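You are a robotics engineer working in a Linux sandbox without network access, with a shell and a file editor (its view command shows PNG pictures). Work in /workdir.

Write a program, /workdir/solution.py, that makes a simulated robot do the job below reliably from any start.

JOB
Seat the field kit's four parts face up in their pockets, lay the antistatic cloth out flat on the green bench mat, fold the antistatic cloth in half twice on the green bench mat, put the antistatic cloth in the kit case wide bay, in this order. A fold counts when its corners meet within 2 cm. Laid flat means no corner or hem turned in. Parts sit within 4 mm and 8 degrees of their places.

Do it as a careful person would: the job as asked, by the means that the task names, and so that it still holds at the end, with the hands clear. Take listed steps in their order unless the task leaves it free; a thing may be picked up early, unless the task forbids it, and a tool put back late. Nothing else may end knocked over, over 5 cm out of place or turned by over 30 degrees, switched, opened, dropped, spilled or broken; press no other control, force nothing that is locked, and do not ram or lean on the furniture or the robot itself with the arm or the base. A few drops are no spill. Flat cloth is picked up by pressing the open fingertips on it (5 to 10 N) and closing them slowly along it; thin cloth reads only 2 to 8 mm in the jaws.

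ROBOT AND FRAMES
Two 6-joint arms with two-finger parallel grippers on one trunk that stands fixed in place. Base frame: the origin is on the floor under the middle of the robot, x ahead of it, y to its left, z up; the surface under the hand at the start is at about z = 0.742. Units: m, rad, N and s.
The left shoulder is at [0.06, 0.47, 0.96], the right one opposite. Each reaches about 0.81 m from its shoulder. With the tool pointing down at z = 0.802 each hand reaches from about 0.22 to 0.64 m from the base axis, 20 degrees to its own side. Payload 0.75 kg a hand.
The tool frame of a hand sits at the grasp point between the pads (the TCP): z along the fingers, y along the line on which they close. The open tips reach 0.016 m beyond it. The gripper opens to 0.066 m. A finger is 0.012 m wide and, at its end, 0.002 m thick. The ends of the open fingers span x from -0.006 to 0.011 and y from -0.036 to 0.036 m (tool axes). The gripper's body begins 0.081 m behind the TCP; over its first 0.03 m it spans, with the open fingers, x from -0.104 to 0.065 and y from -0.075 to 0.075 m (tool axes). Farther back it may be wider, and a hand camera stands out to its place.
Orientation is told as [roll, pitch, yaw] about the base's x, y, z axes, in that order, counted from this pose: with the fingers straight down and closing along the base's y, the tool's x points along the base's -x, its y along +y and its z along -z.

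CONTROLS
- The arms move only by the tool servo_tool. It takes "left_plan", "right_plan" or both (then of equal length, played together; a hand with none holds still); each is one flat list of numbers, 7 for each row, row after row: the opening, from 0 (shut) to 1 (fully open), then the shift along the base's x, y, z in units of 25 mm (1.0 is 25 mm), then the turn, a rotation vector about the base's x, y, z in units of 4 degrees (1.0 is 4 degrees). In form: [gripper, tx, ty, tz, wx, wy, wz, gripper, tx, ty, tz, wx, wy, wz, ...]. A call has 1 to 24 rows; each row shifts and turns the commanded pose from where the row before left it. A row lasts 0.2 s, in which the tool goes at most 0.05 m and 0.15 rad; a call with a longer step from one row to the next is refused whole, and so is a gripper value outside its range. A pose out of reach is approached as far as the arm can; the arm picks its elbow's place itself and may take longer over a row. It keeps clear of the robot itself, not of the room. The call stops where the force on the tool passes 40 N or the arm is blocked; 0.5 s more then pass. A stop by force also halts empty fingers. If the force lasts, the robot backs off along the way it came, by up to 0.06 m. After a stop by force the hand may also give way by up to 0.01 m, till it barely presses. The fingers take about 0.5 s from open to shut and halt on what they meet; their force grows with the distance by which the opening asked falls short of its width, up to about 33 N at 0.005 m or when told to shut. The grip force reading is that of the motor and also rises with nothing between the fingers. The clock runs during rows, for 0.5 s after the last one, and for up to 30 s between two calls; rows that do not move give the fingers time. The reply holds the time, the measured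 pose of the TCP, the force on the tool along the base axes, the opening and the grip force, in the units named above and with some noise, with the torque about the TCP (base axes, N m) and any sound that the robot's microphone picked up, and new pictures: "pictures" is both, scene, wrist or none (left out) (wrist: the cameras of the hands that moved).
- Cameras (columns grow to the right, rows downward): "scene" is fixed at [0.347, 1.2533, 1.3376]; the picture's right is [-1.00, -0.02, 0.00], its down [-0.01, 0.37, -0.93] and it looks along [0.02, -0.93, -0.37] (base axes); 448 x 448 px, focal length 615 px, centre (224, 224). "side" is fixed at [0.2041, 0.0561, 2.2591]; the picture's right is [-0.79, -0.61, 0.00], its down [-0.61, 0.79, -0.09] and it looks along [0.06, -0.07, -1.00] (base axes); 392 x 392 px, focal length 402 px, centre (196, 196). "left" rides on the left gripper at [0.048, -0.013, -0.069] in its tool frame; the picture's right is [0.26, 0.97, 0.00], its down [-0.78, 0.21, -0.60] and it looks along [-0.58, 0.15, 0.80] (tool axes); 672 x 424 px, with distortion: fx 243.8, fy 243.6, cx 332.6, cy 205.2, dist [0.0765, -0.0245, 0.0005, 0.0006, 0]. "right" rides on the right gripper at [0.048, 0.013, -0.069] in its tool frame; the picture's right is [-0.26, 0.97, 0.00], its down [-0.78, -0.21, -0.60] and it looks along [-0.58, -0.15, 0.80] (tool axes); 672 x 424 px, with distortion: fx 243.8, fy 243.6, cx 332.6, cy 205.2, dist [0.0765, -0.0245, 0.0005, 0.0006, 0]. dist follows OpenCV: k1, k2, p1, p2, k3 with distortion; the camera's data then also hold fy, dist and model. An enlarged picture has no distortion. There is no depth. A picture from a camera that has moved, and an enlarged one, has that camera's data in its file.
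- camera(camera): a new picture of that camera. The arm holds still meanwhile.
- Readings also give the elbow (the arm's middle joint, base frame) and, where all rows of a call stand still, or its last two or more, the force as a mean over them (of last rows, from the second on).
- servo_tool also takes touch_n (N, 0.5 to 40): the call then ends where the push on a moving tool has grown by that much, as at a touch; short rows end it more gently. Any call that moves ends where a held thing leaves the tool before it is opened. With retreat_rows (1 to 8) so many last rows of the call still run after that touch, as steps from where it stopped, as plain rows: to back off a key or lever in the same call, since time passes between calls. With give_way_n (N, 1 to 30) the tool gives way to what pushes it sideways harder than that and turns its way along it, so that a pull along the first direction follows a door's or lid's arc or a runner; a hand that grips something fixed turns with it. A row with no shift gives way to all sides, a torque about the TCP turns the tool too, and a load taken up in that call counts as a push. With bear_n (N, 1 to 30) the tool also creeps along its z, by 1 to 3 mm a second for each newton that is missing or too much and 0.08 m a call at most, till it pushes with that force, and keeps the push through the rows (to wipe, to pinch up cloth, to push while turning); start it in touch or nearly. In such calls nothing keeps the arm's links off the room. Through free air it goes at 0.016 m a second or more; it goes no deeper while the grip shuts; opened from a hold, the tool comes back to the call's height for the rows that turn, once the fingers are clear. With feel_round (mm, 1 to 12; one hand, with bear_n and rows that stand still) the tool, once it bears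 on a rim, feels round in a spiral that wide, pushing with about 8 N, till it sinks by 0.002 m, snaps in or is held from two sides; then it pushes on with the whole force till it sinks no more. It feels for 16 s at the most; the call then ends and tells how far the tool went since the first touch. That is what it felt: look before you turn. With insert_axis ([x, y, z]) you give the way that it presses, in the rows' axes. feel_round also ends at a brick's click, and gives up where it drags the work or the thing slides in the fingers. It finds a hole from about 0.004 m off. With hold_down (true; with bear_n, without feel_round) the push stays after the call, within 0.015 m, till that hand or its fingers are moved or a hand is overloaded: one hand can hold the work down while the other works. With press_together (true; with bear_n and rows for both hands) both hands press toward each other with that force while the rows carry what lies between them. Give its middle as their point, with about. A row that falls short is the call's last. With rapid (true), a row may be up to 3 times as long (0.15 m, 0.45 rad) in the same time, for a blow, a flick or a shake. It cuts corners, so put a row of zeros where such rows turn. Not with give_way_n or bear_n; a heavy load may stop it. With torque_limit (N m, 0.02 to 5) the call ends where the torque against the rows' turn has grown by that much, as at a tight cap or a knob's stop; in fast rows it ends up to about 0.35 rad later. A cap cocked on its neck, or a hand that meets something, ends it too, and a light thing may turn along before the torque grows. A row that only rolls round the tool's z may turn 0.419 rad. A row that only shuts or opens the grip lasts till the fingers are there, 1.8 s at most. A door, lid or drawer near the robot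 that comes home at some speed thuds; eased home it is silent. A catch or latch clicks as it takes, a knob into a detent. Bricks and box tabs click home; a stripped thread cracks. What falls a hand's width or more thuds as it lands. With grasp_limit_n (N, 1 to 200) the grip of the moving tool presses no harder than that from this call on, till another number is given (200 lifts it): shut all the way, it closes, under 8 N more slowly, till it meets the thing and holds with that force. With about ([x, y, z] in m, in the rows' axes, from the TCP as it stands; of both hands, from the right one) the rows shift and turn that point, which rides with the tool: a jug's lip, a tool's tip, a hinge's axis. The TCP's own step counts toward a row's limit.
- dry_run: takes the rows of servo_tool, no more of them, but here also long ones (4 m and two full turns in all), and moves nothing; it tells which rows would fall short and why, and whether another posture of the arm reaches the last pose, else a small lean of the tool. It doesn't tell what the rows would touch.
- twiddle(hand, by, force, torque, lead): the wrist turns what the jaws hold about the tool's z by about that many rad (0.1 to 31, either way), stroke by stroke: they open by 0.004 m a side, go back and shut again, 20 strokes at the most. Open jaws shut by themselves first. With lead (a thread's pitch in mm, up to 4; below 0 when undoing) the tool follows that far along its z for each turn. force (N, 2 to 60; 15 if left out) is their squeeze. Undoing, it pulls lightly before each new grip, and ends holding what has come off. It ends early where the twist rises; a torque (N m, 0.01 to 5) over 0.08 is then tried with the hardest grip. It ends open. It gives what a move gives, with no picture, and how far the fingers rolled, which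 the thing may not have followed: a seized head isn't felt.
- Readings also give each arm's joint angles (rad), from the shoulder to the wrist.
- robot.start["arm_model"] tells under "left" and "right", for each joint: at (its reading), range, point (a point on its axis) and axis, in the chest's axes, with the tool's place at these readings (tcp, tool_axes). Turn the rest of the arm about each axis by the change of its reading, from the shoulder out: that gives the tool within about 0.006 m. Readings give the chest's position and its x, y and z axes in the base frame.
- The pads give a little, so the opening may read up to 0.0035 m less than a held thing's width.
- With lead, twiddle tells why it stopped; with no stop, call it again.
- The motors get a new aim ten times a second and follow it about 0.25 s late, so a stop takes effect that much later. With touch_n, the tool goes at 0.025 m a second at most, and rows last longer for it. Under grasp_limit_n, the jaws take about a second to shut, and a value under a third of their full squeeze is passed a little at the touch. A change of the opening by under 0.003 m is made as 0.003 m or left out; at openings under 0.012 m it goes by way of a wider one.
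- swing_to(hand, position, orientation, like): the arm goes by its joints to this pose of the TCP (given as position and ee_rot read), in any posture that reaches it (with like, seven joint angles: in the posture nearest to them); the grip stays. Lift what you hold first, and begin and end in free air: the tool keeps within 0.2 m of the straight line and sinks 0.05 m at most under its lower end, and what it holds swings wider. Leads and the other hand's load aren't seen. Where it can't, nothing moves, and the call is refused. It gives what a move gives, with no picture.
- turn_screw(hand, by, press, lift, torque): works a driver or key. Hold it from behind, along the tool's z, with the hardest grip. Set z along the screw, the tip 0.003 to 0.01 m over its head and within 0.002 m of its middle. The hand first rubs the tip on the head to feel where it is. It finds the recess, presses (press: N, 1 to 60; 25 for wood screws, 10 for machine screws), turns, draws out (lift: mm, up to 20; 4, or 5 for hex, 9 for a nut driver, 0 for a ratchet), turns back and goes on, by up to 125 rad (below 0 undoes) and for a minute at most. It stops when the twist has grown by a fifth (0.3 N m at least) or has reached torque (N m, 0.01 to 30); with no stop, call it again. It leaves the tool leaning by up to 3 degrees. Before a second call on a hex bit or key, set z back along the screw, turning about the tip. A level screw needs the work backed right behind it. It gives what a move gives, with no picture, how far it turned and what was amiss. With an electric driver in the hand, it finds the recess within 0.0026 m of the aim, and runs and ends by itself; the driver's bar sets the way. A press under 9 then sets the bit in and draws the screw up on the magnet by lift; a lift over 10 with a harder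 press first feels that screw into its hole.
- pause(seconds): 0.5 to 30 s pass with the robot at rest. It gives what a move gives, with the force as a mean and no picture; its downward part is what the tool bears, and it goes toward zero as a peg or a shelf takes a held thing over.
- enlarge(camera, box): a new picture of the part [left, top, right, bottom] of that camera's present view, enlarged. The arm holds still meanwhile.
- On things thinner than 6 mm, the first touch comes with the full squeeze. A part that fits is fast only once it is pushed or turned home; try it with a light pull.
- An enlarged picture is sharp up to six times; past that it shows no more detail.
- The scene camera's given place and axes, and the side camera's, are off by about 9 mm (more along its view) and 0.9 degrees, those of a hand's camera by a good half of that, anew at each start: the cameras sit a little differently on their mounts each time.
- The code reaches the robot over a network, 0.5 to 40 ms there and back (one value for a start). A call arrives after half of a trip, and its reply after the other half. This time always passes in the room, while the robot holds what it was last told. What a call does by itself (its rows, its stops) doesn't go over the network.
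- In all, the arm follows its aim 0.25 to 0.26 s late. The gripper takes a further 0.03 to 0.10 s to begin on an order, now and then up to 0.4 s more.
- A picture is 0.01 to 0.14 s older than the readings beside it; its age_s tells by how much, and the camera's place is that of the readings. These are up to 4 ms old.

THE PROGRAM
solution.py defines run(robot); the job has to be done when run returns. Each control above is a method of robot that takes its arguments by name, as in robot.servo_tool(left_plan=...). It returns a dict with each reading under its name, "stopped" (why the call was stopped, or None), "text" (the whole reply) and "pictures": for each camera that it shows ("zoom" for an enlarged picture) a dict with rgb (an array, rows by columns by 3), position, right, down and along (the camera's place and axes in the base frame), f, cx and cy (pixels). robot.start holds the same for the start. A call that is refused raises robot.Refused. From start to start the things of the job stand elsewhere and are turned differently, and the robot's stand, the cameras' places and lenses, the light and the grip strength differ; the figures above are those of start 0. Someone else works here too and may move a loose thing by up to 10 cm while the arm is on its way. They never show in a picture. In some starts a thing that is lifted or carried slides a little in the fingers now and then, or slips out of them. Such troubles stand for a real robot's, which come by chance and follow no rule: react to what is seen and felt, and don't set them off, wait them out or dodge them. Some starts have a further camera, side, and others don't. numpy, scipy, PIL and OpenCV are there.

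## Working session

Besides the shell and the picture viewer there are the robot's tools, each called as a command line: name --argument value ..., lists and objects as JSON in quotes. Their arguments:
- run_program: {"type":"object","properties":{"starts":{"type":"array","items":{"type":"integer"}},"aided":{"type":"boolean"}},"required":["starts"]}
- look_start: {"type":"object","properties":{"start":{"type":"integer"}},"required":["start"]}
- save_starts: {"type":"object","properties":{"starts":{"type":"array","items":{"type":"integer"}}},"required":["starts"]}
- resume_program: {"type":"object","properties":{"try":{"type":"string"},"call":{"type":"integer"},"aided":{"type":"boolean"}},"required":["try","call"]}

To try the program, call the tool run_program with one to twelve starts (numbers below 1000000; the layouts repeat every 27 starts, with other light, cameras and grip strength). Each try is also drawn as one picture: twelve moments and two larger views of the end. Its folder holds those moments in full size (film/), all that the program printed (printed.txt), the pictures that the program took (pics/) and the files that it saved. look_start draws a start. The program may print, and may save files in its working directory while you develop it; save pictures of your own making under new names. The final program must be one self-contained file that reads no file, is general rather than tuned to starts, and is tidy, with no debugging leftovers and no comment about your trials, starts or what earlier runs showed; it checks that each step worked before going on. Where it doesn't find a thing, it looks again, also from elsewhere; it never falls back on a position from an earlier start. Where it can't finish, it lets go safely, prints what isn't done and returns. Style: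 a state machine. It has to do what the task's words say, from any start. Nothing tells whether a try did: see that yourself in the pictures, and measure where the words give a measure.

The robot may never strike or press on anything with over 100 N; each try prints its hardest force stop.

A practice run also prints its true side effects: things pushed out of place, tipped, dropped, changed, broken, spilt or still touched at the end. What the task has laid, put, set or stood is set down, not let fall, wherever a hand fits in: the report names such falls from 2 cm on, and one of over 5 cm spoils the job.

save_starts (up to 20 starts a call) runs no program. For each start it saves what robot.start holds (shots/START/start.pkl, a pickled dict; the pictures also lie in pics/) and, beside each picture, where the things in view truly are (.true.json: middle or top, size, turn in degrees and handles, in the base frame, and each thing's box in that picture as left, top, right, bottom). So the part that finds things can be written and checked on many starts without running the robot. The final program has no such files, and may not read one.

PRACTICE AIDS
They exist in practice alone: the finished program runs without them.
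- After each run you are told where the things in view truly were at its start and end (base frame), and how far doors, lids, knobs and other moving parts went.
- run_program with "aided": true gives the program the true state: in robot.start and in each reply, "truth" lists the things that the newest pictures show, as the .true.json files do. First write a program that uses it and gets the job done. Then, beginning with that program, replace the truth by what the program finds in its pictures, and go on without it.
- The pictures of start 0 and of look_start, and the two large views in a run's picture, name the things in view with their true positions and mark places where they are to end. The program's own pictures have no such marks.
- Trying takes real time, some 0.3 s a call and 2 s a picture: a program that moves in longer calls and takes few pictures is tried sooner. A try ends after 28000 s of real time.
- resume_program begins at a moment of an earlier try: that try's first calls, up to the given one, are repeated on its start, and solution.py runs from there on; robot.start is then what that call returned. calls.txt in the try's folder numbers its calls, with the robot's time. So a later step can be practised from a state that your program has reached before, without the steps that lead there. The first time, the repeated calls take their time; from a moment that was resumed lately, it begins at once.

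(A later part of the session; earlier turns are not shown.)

```bash
cd /workdir; ls; ls src; wc -l src/*; cat b.sh; cat lg.sh; sh lg.sh 065_start11 "slid|over|taken| P |target|arc|placed" 200
```

```text
__pycache__
b.sh
cal.pkl
cal1.py
cal2.py
cat_im.py
chk.py
cl.py
col.py
dev.py
e1.py
e10m.py
e11m.py
e2.py
e3.py
e4.py
e4m.py
e5.py
e5m.py
e6.py
e6m.py
e7m.py
e8.py
e8m.py
e9.py
e9m.py
f0.py
f1m.py
f2.py
f2m.py
f3m.py
fing.py
fl.py
g1m.py
g2m.py
g3m.py
g4m.py
g5m.py
geo.py
h1m.py
h2m.py
hys.py
j1m.py
j2m.py
k1m.py
kq.py
ks.py
l1m.py
lg.sh
lib0.py
m1m.py
mkres.py
mm.py
mont.py
n1m.py
nq.py
o1m.py
o2m.py
oor.py
p1m.py
p2m.py
p3m.py
pics
pk.py
pm.py
res.py
rs.sh
runs
seq.py
shots
solution.py
src
src_ctx10
src_ctx7
src_ctx8
src_ctx9
start0
sz.py
t.py
t2.py
tab.py
tr.py
v
var.py
zz.py
10_geometry.py
20_camera.py
30_rig.py
40_survey.py
42_kit.py
43_seat.py
45_cloth.py
50_pinch.py
60_flatten.py
70_fold.py
80_job.py
dev_draw.py
dev_log.py
  124 src/10_geometry.py
  165 src/20_camera.py
  212 src/30_rig.py
  132 src/40_survey.py
  191 src/42_kit.py
  216 src/43_seat.py
  159 src/45_cloth.py
  258 src/50_pinch.py
  168 src/60_flatten.py
  107 src/70_fold.py
  120 src/80_job.py
   55 src/dev_draw.py
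   23 src/dev_log.py
 1930 total
cat src/10*.py src/dev_log.py src/dev_draw.py src/[2-8]*.py $@ > solution.py && python -m py_compile solution.py
# usage: lg.sh RUN_start [grep]
grep -E "${2:-.}" runs/$1/log.txt | python -c "
import sys,re
for l in sys.stdin: print(re.sub(r' +',' ',re.sub(r'(\d+\.\d)\d+(?![\d]*e)',lambda m:m.group(0)[:5] if m.group(0).startswith('0.') else m.group(1),l.rstrip())).replace('[ ','[').replace(' ]',']').replace(', ',',')[:${3:-170}])"
10 t303 overhang 0.013
27 t323 slid right -0.000 0.004 0.014 across -0.001 7 0.002 0.020 [8,9,7,4]
29 t326 P right scoop 0.021 tilt 0.10 0.004 OK
30 t326 taken [[315,-4,5],[316,8,1],[334,-324,11],[341,-311,21]]
35 t331 target [0.334 -0.043] [0.318 -0.049] [[310,-52,5],[312,-40,1],[324,-377,13],[334,-363,22]]
39 t336 arc (0.8,0.11,0.5) [0.395 -0.127 0.851] [-0.504 0.033 -0.130] [[310,-53,5],[312,-40,1],[353,-139,107],[369,-126,108]]
41 t338 arc (0.97,0.06,0.65) [0.404 -0.076 0.802] [-0.414 -0.132 -0.184] [[310,-53,5],[312,-40,1],[360,-83,49],[378,-73,56]]
43 t339 arc (1,0.015,0.7) [0.405 -0.066 0.759] [-0.370 -0.184 -0.201] [[310,-53,6],[312,-40,1],[359,-66,7],[379,-63,12]]
44 t340 placed [0.405 -0.067 0.758] [0.405 -0.067] [0.334 -0.043] [[310,-53,6],[312,-40,1],[359,-66,7],[378,-64,11]]
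```

```bash
cd /workdir; cat src/70_fold.py
```

```text
# ---------------------------------------------------------------- folding

def ridge(centre, across, opening):
    return Pinch(centre - across * opening / 2, across, opening, 0.0)


def fold_once(rig, mat, shape):
    """Pinches up the cloth's middle line at both sides, lets the halves hang together and lays them down."""
    near_left, near_right, far_right, far_left = shape.corners()
    middles = {rig.left: (near_left + far_left) / 2, rig.right: (near_right + far_right) / 2}
    along = unit(middles[rig.left] - middles[rig.right])
    held = take_up(rig, mat, {
        arm: [ridge(middles[arm] - arm.side * inset * along, -left_of(along), opening) for inset, opening in X.ridges]
        for arm in rig.arms})
    if not held:
        raise Trouble("the cloth's middle can't be pinched up")
    pair = Pair(rig, mat, held)
    pair.span += X.stretch
    depth = CLOTH_SIDE / 2 - np.mean([pinch.opening for pinch in held.values()]) / 2
    last = np.array([mat.near + 0.2, mat.right + CLOTH_SIDE / 2 - X.over])
    log('held', [held[arm].held - middles[arm] for arm in rig.arms], [arm.gap for arm in rig.arms])
    stations = [(last - [ahead, 0], depth * height + 0.012, np.pi / 2) for ahead, height in X.lay]
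    pair.carry([(pair.centre, 0.1, pair.angle), (pair.centre, depth + 0.04, pair.angle), (stations[0][0], depth + 0.04, np.pi / 2)], 0.1)
    rig.grip({arm: 0 for arm in rig.arms}, 4)
    scene_zoom(rig, at(stations[0][0], mat.level + 0.1), 0.4); log('hang', K())  # dev
    pair.carry(stations, 0.08)
    log('laid', K())  # dev
    let_go(rig, rig.arms, (0.5, 0))
    return last - [depth / 2, 0]


def fold_again(rig, mat, shape):
    """Takes the strip's right end in the middle, with both layers, and turns it over onto the left end.

    The end juts over the mat's edge, so the outer finger gets below the lower layer.
    Returns where the lowest layer's corner lies, and the ways into the packet from there.
    """
    left, arm = rig.arms
    near_left, near_right, far_right, far_left = shape.corners()
    inward = unit(near_left - near_right)
    along = -left_of(inward)
    edge = shape.edge_near(near_right + X.inset2 * along)[0]
    log('overhang', -MAT_HALF[1] - mat.to_local(edge)[1])
    middle = at(edge, mat.level + 0.02)  # dev
    X.pics = dict(pictures='wrist'); X.force = X.force2  # dev
    held = take_up(rig, mat, {arm: [Pinch(edge, inward, X.bite2, X.margin2, X.drop)]}, 0.02)
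    X.pics = {}; X.force = 5; scene_zoom(rig, middle, 0.22); log('taken', K())  # dev
    if not held:
        raise Trouble("the strip's end can't be taken up")
    grasp = held[arm]
    inset, depth = (grasp.spot - near_right) @ along, (grasp.spot - edge) @ inward
    tow = -inward * max(near_left[1] + 0.05, 0.02)
    start = grasp.held + tow
    rig.move({arm: [(at(start, mat.level + 0.025), grasp.pose[1])]}, 0.08)
    corner, (along, outward) = glance(rig, left, mat, near_left + tow + 0.06 * along).corner_near(near_left + tow, np.array([along, -inward]))
    rig.travel({left: parked(left)})
    goal = corner + (inset - X.pleat) * along + (depth - X.out2) * outward
    log('target', corner, near_left + tow, K())

    def station(share, height, lean):
        return within_reach(arm, at(start + share * (goal - start), mat.level + height), arm.yaw, mat, [(inward, lean)])
    middle = at(goal - 0.07 * inward, mat.level + 0.04)  # dev
    for step in X.arc:
        if rig.move({arm: [station(*step)]}, 0.08) or arm.gap < EMPTY_JAWS:
            raise Trouble("the strip's end didn't come along")
        if step[0] > 0.5: scene_zoom(rig, middle, 0.26); log('arc', step, arm.pose()[0], turn_vector(arm.pose()[1] @ TOOL_DOWN.T), K())  # dev
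    rig.settle({arm: station(*X.arc[-1])}, 0.0015, 4)
    log('placed', arm.pose()[0], goal, corner, K())
    withdraw(rig, arm)
    return corner, np.array([along, outward])


def stow(rig, mat, shape):
    """Takes the packet by its closed corner and draws it low over the case's rim into the bay."""
    arm = rig.left
    corners = shape.corners()
    inward = unit(corners[1] - corners[3])
    edge = shape.edge_near(corners[3])[0]
    held = take_up(rig, mat, {arm: [Pinch(edge, inward, bite, 0.008) for bite in (X.biteC, X.biteC + 0.008)]})
    if not held:
        raise Trouble("the packet can't be taken up")
    start, bay = held[arm].held, mat.case.to_base(BAY_CENTRE)
    diagonal = direction(mat.case.yaw + np.pi / 4)
    goal = bay + diagonal * (distance(start, corners.mean(0)) + 0.004)
    stations = [(start + 0.03 * unit(goal - start), X.high * 0.7), (start + 0.09 * direction(X.way), X.high), (goal - 0.09 * diagonal, X.high),
                (goal - 0.03 * diagonal, 0.055), (goal, 0.022)]
    for point, height in stations:
        if rig.move({arm: [within_reach(arm, at(point, mat.level + height), arm.yaw, mat)]}, 0.08) or arm.gap < EMPTY_JAWS:
            raise Trouble("the packet didn't come along")
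        scene_zoom(rig, arm.pose()[0] - 0.04 * UP - at(0.05 * diagonal, 0), 0.33); log('stow', K())  # dev
    let_go(rig, [arm], 0.3 * diagonal, 0.02)
    return bay


def is_strip(shape):
    return 0.42 < shape.cover < 0.56


def is_packet(shape):
    return 0.2 < shape.cover < 0.33


def lies_in_bay(shape, mat):
    log('bay?', outside(mat.case, shape.points, BAY_HALF, BAY_CENTRE).max())
    return outside(mat.case, shape.points, BAY_HALF, BAY_CENTRE).max() < 0.008
```

```bash
cd /workdir; cat src/dev_draw.py src/dev_log.py; cat src/50_pinch.py; cat o2m.py o1m.py
```

```text
class X: ridges=[(0.016,0.044),(0.016,0.054),(0.028,0.06)]; lay=[(0.225,1.0),(0.15,0.8),(0.1,0.56),(0.05,0.3),(0.015,0.12),(0,0)]; over=0.016; caught=0.005; after=0.0; pleat=0.004; drop=0.003; force2=7; arc=[(0.12,0.07,0.1),(0.45,0.12,0.3),(0.8,0.11,0.5),(0.97,0.06,0.65),(1,0.015,0.7)]; close=0.0004; attempts=2; across=0.9; step=0.006; margin2=0.008; lead=0.0025; sink=0.001; maxroll=0.3; pics={}; force=5; thick=0.002; inset2=0.08; bite2=0.021; biteM=0.03; inM=0.01; highM=0.05; out2=0.0; biteC=0.036; high=0.1; way=1.0; stretch=0.002; vary=None
def peek(rig,arm,what): rig.robot.camera(camera=arm.name); log('peek',what,K())
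class W: k=0; tag='heap'; robot=None
def log(*a): W.robot.say(*a)
def tag(t): W.tag=t
def K(): return (np.array(W.robot.truth['antistatic cloth']['own_corners'])*1e3-[0,0,742]).round().astype(int).tolist() if 'antistatic cloth' in W.robot.truth else None
def spread():
    if not K(): return None
    k=np.array(K(),float); d=np.linalg.norm(k[:,None]-k,axis=-1); return np.sort(d[np.triu_indices(4,1)]).round().astype(int).tolist()
def charted(chart,rgb,mat): W.ch,W.im,W.mat=chart,np.clip(rgb,0,255).astype(np.uint8),mat
def seen(rig,sh):
    t=W.robot.truth.get('antistatic cloth'); W.title=W.tag+(' %.2f'%sh.cover if sh else '')
    if t:
        for p in t['own_corners']: cv2.circle(W.im,tuple(W.ch.cells(p).round().astype(int).tolist()),3,(0,0,255),-1)
        W.title+=' %.2f'%t['lies_open']
    if sh: log('SEEN',W.k+1,W.title,K(),[(round(np.degrees(t.angle))) for t in sh.tips])
    W.k+=1; draw()
def draw(marks=()):
    if not hasattr(W,'title'): return
    for p,line,o in marks:
        n=direction(line+np.pi/2)*o/2; cv2.line(W.im,*[tuple(W.ch.cells(q).round().astype(int).tolist()) for q in (p-n,p+n)],(255,255,0),2)
    y0=int(W.ch.cells([0,W.mat.centre[1]-0.5])[0]); im=W.im[20:380,max(y0,0):y0+510][::-1,::-1].copy(); cv2.putText(im,W.title,(5,28),0,1.0,(255,0,0),2)
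    cv2.imwrite('m%02d.png'%W.k,im[:,:,::-1])
def zoom(rig,a,p,size):
    v=rig.look(a); px=v.pixels(at(p,0.745)); r=size/2*243/np.linalg.norm(at(p,0.745)-v.position)
    if v.inside(px,5): rig.robot.enlarge(camera=a.name,box=[int(max(px[0]-r*1.58,0)),int(max(px[1]-r,0)),int(min(px[0]+r*1.58,671)),int(min(px[1]+r,423))])
def scene_zoom(rig,p,size):
    pic=rig.robot.start['pictures']['scene']; ax=np.array([pic['right'],pic['down'],pic['along']]); l=ax@(p-np.array(pic['position'])); c=l[:2]/l[2]*pic['f']+[pic['cx'],pic['cy']]; r=size/2*pic['f']/l[2]
    rig.robot.enlarge(camera='scene',box=[int(max(c[0]-r,0)),int(max(c[1]-r,0)),int(min(c[0]+r,447)),int(min(c[1]+r,447))])
def saved(rig,mat): W.robot.save(dict({a.name:(a.offsets,a.mount,a.gains,a.fingers) for a in rig.arms},mat=None if mat is None else [*mat.numbers(),mat.level]))
def guarded(body,resume=False):
    def run(robot):
        import traceback
        W.robot=robot=Logged(robot); W.hist=[]; W.mat=None; rig=None
        try:
            if resume: rig,mat=resumed(robot)
            else: rig=Rig(robot); mat=survey(rig); log('mat',mat.numbers(),mat.level)
            W.mat=mat; W.rig=rig; mat.case=Frame(*mat.to_base([0.028,0.362]),mat.yaw); body(rig,mat)
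        except Exception as e: log(traceback.format_exc() if not isinstance(e,Trouble) else e); W.hist.append('EXC '+repr(e)[:90])
        print(robot.t,*W.hist); saved(rig,W.mat)
    return run
def rel(part):
    T=W.robot.truth
    if part.name not in T: return None
    t,c=T[part.name],T['kit case']; p=Frame(*c['centre'][:2],np.radians(c['yaw']+180)).to_local(t['centre'])
    return [float(x) for x in [round(1e3*(p[0]-part.pocket[0]),1),round(1e3*(p[1]-part.pocket[1]),1),round(1e3*(p[2]-0.748-part.size[2]/2)),round(float(np.degrees(wrap(np.radians(t['yaw']-c['yaw']),part.period or 1e-9)))),t["tilt"]]]
def report(job):
    sh,rig=job.shape,job.rig
    if W.tag in('F1','F2','ST'):
        sp=spread(); W.hist.append('%s:%s'%(W.tag,sp and (sp[:2] if W.tag=='F1' else sp[-1]))); log('RES',W.tag,K(),(sh.corners()*1e3).round().astype(int).tolist(),round(sh.cover,3))
        if W.tag!='F1': scene_zoom(rig,at(sh.centre,job.mat.level+0.02),0.3)
        zoom(rig,rig.left if W.tag=='ST' else rig.right,sh.centre,0.4 if W.tag=='F1' else 0.3)
    else: W.hist.append(W.tag[0]+'%d'%min(sh.cover*10,9))


import pickle, time
class Logged:
    def __init__(s,robot):
        s.robot=robot; s.start=robot.start; s.Refused=robot.Refused; s.log=[('start',{},robot.start,None)]; s.truth={}; s.f=open('log.txt','w'); s.upd(robot.start); s.t=0; s.t0=time.time()
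    def upd(s,r):
        for t in r.get('truth',[]) or []: s.truth[t['name']]=t
    def __getattr__(s,name):
        def f(**kw):
            r=getattr(s.robot,name)(**kw); s.upd(r); s.t=r.get('time',s.t)
            s.log.append((name,kw,r,None))
            if r['stopped'] and 'as much as was asked' not in r['stopped']: s.say('STOP',r['stopped'][:200])
            return r
        return f
    def say(s,*a):
        with np.printoptions(precision=4,suppress=True,linewidth=200): print(len(s.log)-1,'t%.0f'%s.t,*[round(x,4) if isinstance(x,float) else x for x in a],file=s.f,flush=True)
    def save(s,extra=None):
        s.say('real',time.time()-s.t0)
        out=[]
        for n,kw,r,_ in s.log:
            r=dict(r); r['pictures']={c:dict(p,rgb=cv2.imencode('.jpg',p['rgb'],[1,97,cv2.IMWRITE_JPEG_SAMPLING_FACTOR,cv2.IMWRITE_JPEG_SAMPLING_FACTOR_444])[1]) for c,p in (r.get('pictures') or {}).items()}; out.append((n,kw,r))
        pickle.dump((out,extra),open('log.pkl','wb'))


# ---------------------------------------------------------------- taking up cloth

GRIPPER_BODY = np.array([[x, y * side, -0.097] for x, y in ((-0.104, 0.04), (0.0, 0.075), (0.065, 0.05)) for side in (1, -1)])
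LEAST_HAND_GAP = 0.012
EMPTY_JAWS = 0.0012
PRESS_ON_CLOTH = 6.5
KIT_HEIGHT = 0.042


def leaned(axes, towards, angle):
    """The tool with its body leaning towards a level direction."""
    return turn(np.cross(UP, at(unit(towards), 0)) * angle) @ axes


def outside(frame, points, half, centre=0.0):
    """How far the points lie outside an oblong; negative within it."""
    return (abs(frame.to_local(points)[..., :2] - centre) - half).max(-1)


def headroom(mat, tip, axes):
    """How far the gripper's body stays above the bench, and above the case with the parts in it."""
    points = tip + GRIPPER_BODY @ axes.T
    return (points[:, 2] - mat.level - KIT_HEIGHT * (outside(mat.case, points, CASE.size[:2] / 2) < 0.025)).min()


def bare_for_fingers(mat, points):
    return bool(np.all((outside(mat.case, points, CASE.size[:2] / 2) > 0.012) | (outside(mat.case, points, BAY_HALF, BAY_CENTRE) < -0.012)))


def within_reach(arm, tip, yaw, mat, leans=()):
    """The pose nearest to the wanted one that the arm reaches with the gripper's body clear."""
    bearing = arm.bearing(tip)
    outwards = direction(bearing)
    changes = sorted(itertools.product(np.arange(-0.6, 1.5, 0.05), (0, 0.3, 0.6, 1.0)), key=lambda c: abs(c[0]) + c[1])
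    for shortfall in np.arange(0, 0.4, 0.01):
        for tilt, untwist in changes:
            axes = tool_axes(bearing + np.clip(yaw - bearing, untwist - 2.9, 2.9 - untwist))
            for towards, angle in (*leans, (-outwards, tilt)):
                axes = leaned(axes, towards, angle)
            point = tip - at(outwards, 0) * shortfall
            rise = max(0, 0.008 - headroom(mat, point, axes))
            if rise < 0.012 + shortfall and arm.reaches(point + rise * UP, axes):
                return point + rise * UP, axes
    raise Trouble("the %s hand can't get there" % arm.name)


def shifted(arm, shift):
    """The tool's pose moved by the shift, leaning back or falling short as its reach demands."""
    tip, axes = arm.pose()
    outwards = direction(arm.bearing(tip))
    for shortfall, tilt in itertools.product(np.arange(0, 0.1, 0.01), np.arange(0, 0.3, 0.05)):
        pose = tip + shift - at(outwards, 0) * shortfall, leaned(axes, -outwards, tilt)
        if arm.reaches(*pose):
            return pose
    return tip + shift, axes


class Pinch:
    """Cloth is taken at an edge: the inner finger lands a bite inside it and the outer one a margin outside.

    With a margin the outer finger sweeps the edge up, with all its layers, while the inner one stays put.
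    Without one both fingers stand on the cloth and gather its top layer.
    """

    def __init__(self, edge, inward, bite, margin=0.006, drop=0.0):
        self.edge, self.inward, self.bite, self.margin = edge, unit(inward), bite, margin
        self.scoops, self.drop = margin > 0, drop
        self.opening = self.yaw = self.tilt = self.closing = self.pose = self.held = self.spot = self.depth = None

    def plan(self, arm, mat, lean=0.0):
        """Finds a pose with both fingertips on the level and room to press. Tells whether there is one."""
        bearing = arm.bearing(self.edge)
        off_line = wrap(bearing - heading(self.inward) - np.pi / 2, np.pi)
        choices = itertools.product(np.arange(0, min(0.7, abs(off_line)) + 0.01, 0.1),
                                    np.arange(lean, 0.76, 0.05))
        for twist, tilt in sorted(choices, key=lambda choice: 2 * choice[0] + choice[1]):
            self.yaw = bearing - off_line + twist * np.sign(off_line)
            self.closing = direction(heading(self.inward) + twist * np.sign(off_line))
            margin = self.margin + 0.005 * np.tan(twist) * self.scoops
            self.opening = self.bite + margin
            tip, axes = at(self.edge + self.closing * (self.bite - margin) / 2, mat.level), tool_axes(self.yaw, tilt)
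            if (all(arm.reaches(tip + axes[:, 2] * depth, axes) for depth in (0.02, -0.05))
                    and arm.joints_for(tip, axes)[2] > 0.62 and headroom(mat, tip, axes) > 0.006
                    and bare_for_fingers(mat, self.edge + np.outer([-margin, self.bite], self.closing))):
                self.pose, self.tilt = (tip + 0.006 * UP, leaned(axes, -self.closing, self.roll(0))), tilt
                return True
        return False

    def roll(self, share):
        """The lean that keeps the outer finger on the mat when this share of the opening is closed."""
        if self.drop:
            return (self.drop if self.opening * (1 - share) > self.bite - X.caught else X.after) / self.opening
        return self.scoops * min((X.thick - X.sink * share) / (self.opening * (1 - share) + 0.002), X.maxroll)

    def roll_rows(self, arm, angle, shift=np.zeros(3), count=2):
        spin = np.cross(at(self.closing, 0), UP) * angle
        return [(arm.opening, (shift + 1e-4 * UP - np.cross(spin, self.pose[1] @ arm.TIP)) / count, spin / count)] * count

    def slide(self):
        return at(self.closing, 0) * self.opening / 2 * self.scoops


def plan_pinches(rig, mat, pinches, least_lean=0.0):
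    """Plans the pinches so that the two grippers stay apart. Tells whether that works."""
    for lean in np.arange(least_lean, 0.72, 0.05):
        if not all(pinch.plan(arm, mat, lean) for arm, pinch in pinches.items()):
            return False
        poses = [[(pinches[arm].pose[0] + shift, pinches[arm].pose[1]) for shift in (0.03 * UP, pinches[arm].slide())]
                 if arm in pinches else [arm.pose()] for arm in rig.arms]
        if min(hand_gap(*pair) for pair in itertools.product(*poses)) > LEAST_HAND_GAP:
            return True
    return False


def close_on_cloth(rig, pinches):
    """Presses the open fingers down, then in turns slides each tool as its pinch asks and shuts it a little."""
    force = X.force
    start = {arm: arm.pose()[0] for arm in pinches}
    rig.grip({arm: arm.opening for arm in pinches}, 7, bear_n=force)
    pressed = {arm: arm.pose()[0] for arm in pinches}  # dev
    led = {arm: np.zeros(3) for arm in pinches}
    count = int(np.ceil(max(pinch.opening for pinch in pinches.values()) / X.step))
    track = {arm: [] for arm in pinches}  # dev

    def slid(arm):
        return (arm.pose()[0] - start[arm]) * [1, 1, 0]
    for step in range(count - 1):
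        for attempt in range(X.attempts):
            rows = {}
            for arm, pinch in pinches.items():
                way = at(pinch.closing, 0)
                behind = pinch.slide() * (step + 1) / (count - 0.5) - slid(arm)
                lead = np.clip(behind @ way, 0, 0.006) * way + X.across * (behind - (behind @ way) * way)
                if attempt and np.linalg.norm(lead) < 0.002:
                    continue
                lead += way * X.lead * pinch.scoops * (step == 0)
                led[arm] += lead
                roll = pinch.roll((step + 0.5) / count) - pinch.roll(max(step - 0.5, 0) / count)
                rows[arm] = pinch.roll_rows(arm, roll * (not attempt), lead)
            if rows and rig.shift(rows, bear_n=force):
                led = {arm: slid(arm) for arm in pinches}
                rig.grip({arm: arm.opening for arm in pinches}, 4, bear_n=force)
        rig.shift({arm: [(pinch.opening * (1 - (step + 1) / count) * (step < count - 2), np.zeros(3))]
                   for arm, pinch in pinches.items()}, **X.pics)
        for arm in pinches: track[arm].append(int(round(slid(arm)[:2] @ pinches[arm].closing * 1e3)))  # dev
    for arm, pinch in pinches.items():
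        pinch.held = arm.pose()[0][:2]
        pinch.spot = start[arm][:2] + pinch.closing * pinch.opening / 2
        pinch.depth = (pinch.spot - pinch.edge) @ pinch.closing
        log('slid', arm.name, (pressed[arm] - start[arm])[:2] @ pinch.closing, slid(arm)[:2] @ pinch.closing, pinch.opening / 2, 'across', cross(pinch.closing, slid(arm)), X.force, X.thick, pinch.depth, track[arm])
    rig.shift({arm: [(0, at(0.6 * (slid(arm) - led[arm]), 0.008))] + [(0, 3e-5 * UP)] * 2 for arm in pinches})


def take_up(rig, mat, choices, lift=0.035, lean=0.0):
    """Tries each arm's pinches in turn till all hold cloth. Returns the pinches that hold, or None."""
    waiting, held = {arm: list(pinches) for arm, pinches in choices.items()}, {}
    heights = 0.09, 0.025
    while waiting and all(waiting.values()):
        pinches = {arm: rest.pop(0) for arm, rest in waiting.items()}
        if X.vary: X.force, X.thick = X.vary()  # dev
        if not plan_pinches(rig, mat, pinches, lean):
            log('no pose')
            break

        def above(height):
            return {arm: (pinch.pose[0] + height * UP, pinch.pose[1]) for arm, pinch in pinches.items()}
        for arm, pinch in pinches.items():
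            arm.opening, arm.yaw = pinch.opening, pinch.yaw
            draw([(pinch.pose[0][:2], arm.yaw, pinch.opening)])
        if rig.move({arm: [above(height)[arm] for height in heights] for arm in pinches}, 0.2):
            break
        heights = 0.025,
        rig.settle(above(0.018), 0.002, 2)
        rig.move({arm: [pose] for arm, pose in above(0).items()}, 0.06)
        rig.settle(above(0), 0.0015, 4)
        close_on_cloth(rig, pinches)
        rig.move({arm: [(at(pinch.held, mat.level + lift), pinch.pose[1])] for arm, pinch in pinches.items()}, 0.06)
        for arm, pinch in pinches.items():
            log('P', arm.name, 'scoop' if pinch.scoops else 'ridge', pinch.bite, 'tilt %.2f' % np.arccos(-pinch.pose[1][2, 2]), arm.gap, 'OK' if arm.gap > EMPTY_JAWS else 'fail')
            if arm.gap > EMPTY_JAWS:
                held[arm] = pinch
                del waiting[arm]
    if waiting:
        let_go(rig, list(choices))
        return None
    return held


def let_go(rig, arms, away=(0.0, 0.0), opening=0.028, clear=0.012):
    """Opens the fingers while drawing them away from the cloth's edge, and lifts the hands once they are clear of it."""
    for arm in arms:
        arm.opening = opening
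    rig.move({arm: [shifted(arm, at(away, 0) * 0.012)] for arm in arms}, 0.03)
    rig.grip({arm: opening for arm in arms})
    rig.move({arm: [shifted(arm, at(away, 0) * clear + height * UP) for height in (0.02, 0.07)] for arm in arms}, 0.12)


def withdraw(rig, arm, opening=0.018):
    """Opens the fingers a little and draws them back along their own length."""
    rig.grip({arm: opening}, 2)
    back = -arm.pose()[1][:, 2]
    rig.move({arm: [shifted(arm, 0.03 * back)]}, 0.05)
    rig.move({arm: [shifted(arm, 0.07 * UP)]}, 0.12)


class Pair:
    """Both hands with cloth between them, moved as one. Its angle is that of the line from right to left."""

    def __init__(self, rig, mat, held):
        self.rig, self.mat = rig, mat
        left, right = (held[arm].held for arm in rig.arms)
        self.centre, self.span = (left + right) / 2, distance(left, right)
        self.angle = np.pi / 2 + wrap(heading(left - right) - np.pi / 2)
        self.twists = {arm: arm.yaw - self.angle for arm in rig.arms}

    def poses(self, centre, height, angle, pitch=(0.0, 0.0), splay=(0.0, 0.0), turns=(0.0, 0.0)):
        """Pitch leans the tools' bodies to the left of the line; splay leans them apart, more so where needed."""
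        along = direction(angle)
        for more in np.arange(0, 1.0, 0.1):
            poses = {arm: within_reach(arm, at(centre + along * arm.side * self.span / 2, self.mat.level + height),
                                       angle + self.twists[arm] + own_turn, self.mat,
                                       [(along * arm.side, own_splay + more), (left_of(along), own_pitch)])
                     for arm, own_pitch, own_splay, own_turn in zip(self.rig.arms, pitch, splay, turns)}
            if hand_gap(*poses.values()) > LEAST_HAND_GAP:
                return poses
        raise Trouble("the hands have no room side by side")

    def carry(self, stations, speed):
        poses = [self.poses(*station) for station in stations]
        stop = self.rig.move({arm: [pose[arm] for pose in poses] for arm in self.rig.arms}, speed)
        if stop:
            raise Trouble("carrying the cloth: " + stop)
        if min(arm.gap for arm in self.rig.arms) < EMPTY_JAWS:
            raise Trouble("the cloth slipped out of a hand")

    def arrive(self, *station):
        poses = self.poses(*station)
        self.rig.move({arm: [pose] for arm, pose in poses.items()}, 0.05)
        self.rig.settle(poses, 0.0015, 4)


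def put_cloth_down(rig, mat):
    """Whatever cloth the hands still hold is brought over the mat, lowered and let go."""
    holding = [arm for arm in rig.arms if arm.opening == 0 and arm.gap > EMPTY_JAWS]
    empty = [arm for arm in rig.arms if arm not in holding]
    for arm in empty:
        arm.opening = FULL_OPENING
        rig.move({arm: [shifted(arm, 0.06 * UP)]})
        rig.move({arm: [parked(arm)]})
    if holding:
        tips = np.array([arm.pose()[0] for arm in holding])
        middle = tips.mean(0)
        over = at(np.clip(middle[:2], mat.centre - [0.1, 0.1], mat.centre + [0.0, 0.05]), middle[2]) - middle
        for shift in (over, (mat.level + 0.025 - tips[:, 2].min()) * UP):
            rig.move({arm: [shifted(arm, shift)] for arm in holding}, 0.1)
        let_go(rig, holding)
def body(rig,mat):
    L,R=rig.arms
    sh=see_cloth(rig,mat,mat.centre+[-0.1,-0.06]); log('FOLD1',K(),sh.cover,sh.corners())
    c,ways=fold_again(rig,mat,sh)
    sh=see_cloth(rig,mat,c+0.08*ways.sum(0)); zoom(rig,R,sh.centre,0.3); scene_zoom(rig,at(sh.centre,mat.level+0.03),0.26); W.hist+=[K(),spread()[-1]]; log('FOLD2',K())
run=guarded(body,True)
def body(rig,mat):
    L,R=rig.arms
    sh=see_cloth(rig,mat,mat.centre); log('FLAT',K())
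    g=fold_once(rig,mat,sh)
    sh=see_cloth(rig,mat,g); W.hist+=[K(),spread()[:2]]; log('FOLD1',K(),sh.cover,sh.corners()); zoom(rig,R,sh.centre,0.4)
    c,ways=fold_again(rig,mat,sh)
    sh=see_cloth(rig,mat,c+0.08*ways.sum(0)); zoom(rig,R,sh.centre,0.25); scene_zoom(rig,at(sh.centre,mat.level+0.03),0.3); W.hist+=[K(),spread()[-1]]; log('FOLD2',K())
run=guarded(body,True)
```

```bash
cd /workdir; python zz.py 4 280 065_start11; cat zz.py kq.py
```

```text
from dev import *
# zz.py COLS WIDTH RUN... : all enlargements of the runs
ims=[]; w=int(sys.argv[2])
for run in sys.argv[3:]:
    L,extra=pickle.load(open('runs/%s/log.pkl'%run,'rb'))
    for n,kw,r in L:
        if n=='enlarge':
            im=cv2.imdecode(r['pictures']['zoom']['rgb'],1); im=im[im.shape[0]//7:-im.shape[0]//5] if kw['camera']=='scene' else im[::-1,::-1]
            ims.append(cv2.resize(np.float32(im),(w,int(w*0.65)),interpolation=cv2.INTER_AREA))
show(ims,int(sys.argv[1]))
from dev import *
ims=[]
for run in sys.argv[1:]:
    L,rig,V,ex=load(run); a=rig.right
    ids=[i for i,(n,kw,r) in enumerate(L) if n=='servo_tool' and 'right' in r['pictures']]; out=[]
    for i in ids:
        r=L[i][2]; p=r['pictures']['right']; a.read(r); v=View(p,*a.eye(a.joints_at(p))); q=v.pixels(a.pose()[0]).astype(int)
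        ims.append(cv2.resize(v.rgb[max(q[1]-110,0):q[1]+70,q[0]-110:q[0]+110]*1.4,None,fx=1.1,fy=1.1,interpolation=cv2.INTER_CUBIC))
        tip,ax=a.pose(); f=[tip+s*ax[:,1]*a.gap/2 for s in(1,-1)]
        out.append('g%.0f y%.0f/%.0f z%.1f/%.1f F%.0f'%(a.gap*1e3,f[0][1]*1e3,f[1][1]*1e3,f[0][2]*1e3-742,f[1][2]*1e3-742,r['right_force'][2]))
    print(*out,sep=' | ')
show(ims,4)
```

View /workdir/v/a.png

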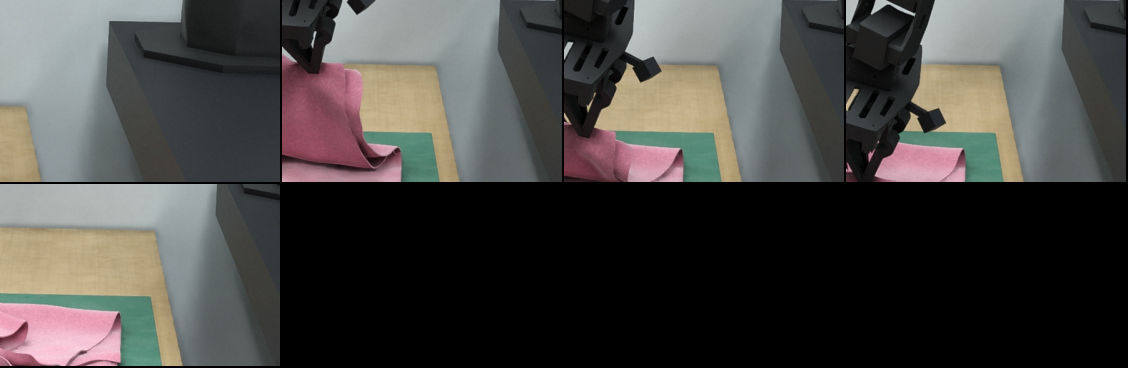

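```bash
cd /workdir; ls runs/065_start11 runs/065_start11/pics runs/065_start11/film | head -70; cat dev.py; cat runs/065_start11/log.txt | cut -c1-220 | tail -8
```

```text
runs/065_start11:
calls.txt
film
film.png
log.pkl
log.txt
m01.png
m02.png
m03.png
pics
printed.txt
solution.py

runs/065_start11/film:
00_199s.png
01_209s.png
02_220s.png
03_233s.png
04_245s.png
05_259s.png
06_273s.png
07_288s.png
08_306s.png
09_323s.png
10_341s.png
11_351s.png

runs/065_start11/pics:
278_right.json
278_right.png
282_left.json
282_left.png
285_right.json
285_right.png
288_right.json
288_right.png
298_right.json
298_right.png
300_right.json
300_right.png
303_right.json
303_right.png
306_right.json
306_right.png
310_zoom.json
310_zoom.png
314_left.json
314_left.png
319_zoom.json
319_zoom.png
321_zoom.json
321_zoom.png
323_zoom.json
323_zoom.png
331_left.json
331_left.png
334_right.json
334_right.png
337_right.json
337_right.png
339_right.json
339_right.png
340_zoom.json
340_zoom.png
import glob,pickle,sys
exec([l for l in open('/workdir/src/dev_draw.py') if l.startswith('class X')][0])
def log(*a): pass
exec(''.join(open(f).read() for f in sorted(glob.glob('/workdir/src/[0-9]*.py'))))
np.set_printoptions(suppress=True,precision=4,linewidth=170)
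class FakeRobot:
    def __init__(s,start): s.start=start
def load(run):
    L,extra=pickle.load(open(glob.glob(f'/workdir/runs/{run}')[0]+'/log.pkl','rb'))
    for n,kw,r in L:
        for p in r['pictures'].values(): p['rgb']=cv2.imdecode(p['rgb'],1)
    st=L[0][2]
    if 'arm_model' not in st or 'left' not in st['pictures'] or 'right' not in st['pictures']: st=pickle.load(open('/workdir/shots/%s/start.pkl'%run.split('start')[1],'rb'))
    rig=Rig(FakeRobot(st))
    for a in rig.arms:
        if extra and a.name in extra: a.offsets,a.mount,a.gains=extra[a.name][:3]; a.fingers=(list(extra[a.name])+[None])[3]
    V={}
    for i,(n,kw,r) in enumerate(L):
        if 'left_position' in r: [a.read(r) for a in rig.arms]
        if n in('camera','enlarge') and kw['camera'] in('left','right'):
            a=getattr(rig,kw['camera']); V[i]=a.view(list(r['pictures'].values())[0]); V[i].pose=a.pose(); V[i].gap=a.gap; V[i].arm=a.name; V[i].truth={t['name']:t for t in r.get('truth') or []}
    return L,rig,V,extra
def ortho(v,x0,x1,y0,y1,z,res):
    X,Y=np.meshgrid(np.arange(x1,x0,-res),np.arange(y1,y0,-res),indexing='ij')
    px=v.pixels(np.stack([X,Y,np.full_like(X,z)],-1)).astype(np.float32)
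    return np.clip(cv2.remap(v.rgb,px[...,0],px[...,1],cv2.INTER_CUBIC),0,255).astype(np.uint8)
def show(ims,cols,out='/workdir/v/a.png',sc=1):
    h=max(i.shape[0] for i in ims); w=max(i.shape[1] for i in ims)
    ims=[cv2.copyMakeBorder(np.clip(i,0,255).astype(np.uint8),0,h-i.shape[0]+2,0,w-i.shape[1]+2,0) for i in ims]
    while len(ims)%cols: ims.append(np.zeros_like(ims[0]))
    m=np.vstack([np.hstack(ims[r:r+cols]) for r in range(0,len(ims),cols)])[:,:,::-1]
    cv2.imwrite(out,m if sc==1 else cv2.resize(m,None,fx=sc,fy=sc,interpolation=cv2.INTER_AREA))

def calls(L,rig,ids,arms=('left','right')):
    for i in ids:
        n,kw,r=L[i]
        if 'left_position' not in r: print(i,n); continue
        for a in rig.arms:
            if a.name in arms:
                a.read(r); p,ax=a.pose(); plan=kw.get(a.name+'_plan')
                print(i,n[:5],a.name[0],'rows',len(plan)//7 if plan else 0,'tip',p,'tilt %.2f'%np.arccos(-ax[2,2]),'q',a.joints[:3].round(2),'F',np.array(r[a.name+'_force']),'gap',a.gap,{k:v for k,v in kw.items() if 'plan' not in k},(r['stopped'] or '')[:30])
35 t331 target [ 0.3348 -0.0439] [ 0.3184 -0.0496] [[310, -52, 5], [312, -40, 1], [324, -377, 13], [334, -363, 22]]
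39 t336 arc (0.8, 0.11, 0.5) [ 0.3953 -0.1276  0.8515] [-0.5043  0.0331 -0.1303] [[310, -53, 5], [312, -40, 1], [353, -139, 107], [369, -126, 108]]
41 t338 arc (0.97, 0.06, 0.65) [ 0.4045 -0.0768  0.8023] [-0.4144 -0.132  -0.1844] [[310, -53, 5], [312, -40, 1], [360, -83, 49], [378, -73, 56]]
43 t339 arc (1, 0.015, 0.7) [ 0.4058 -0.0669  0.7592] [-0.3703 -0.1847 -0.2014] [[310, -53, 6], [312, -40, 1], [359, -66, 7], [379, -63, 12]]
44 t340 placed [ 0.4052 -0.0678  0.7584] [ 0.4054 -0.0679] [ 0.3348 -0.0439] [[310, -53, 6], [312, -40, 1], [359, -66, 7], [378, -64, 11]]
56 t350 SEEN 3 heap 0.24 0.25 [[310, -53, 5], [312, -40, 1], [370, -11, 16], [397, -1, 9]] [67, 99, 103, 122, 133, 141]
59 t351 FOLD2 [[310, -53, 5], [312, -40, 1], [370, -11, 16], [397, -1, 9]]
59 t351 real 120.0603
```

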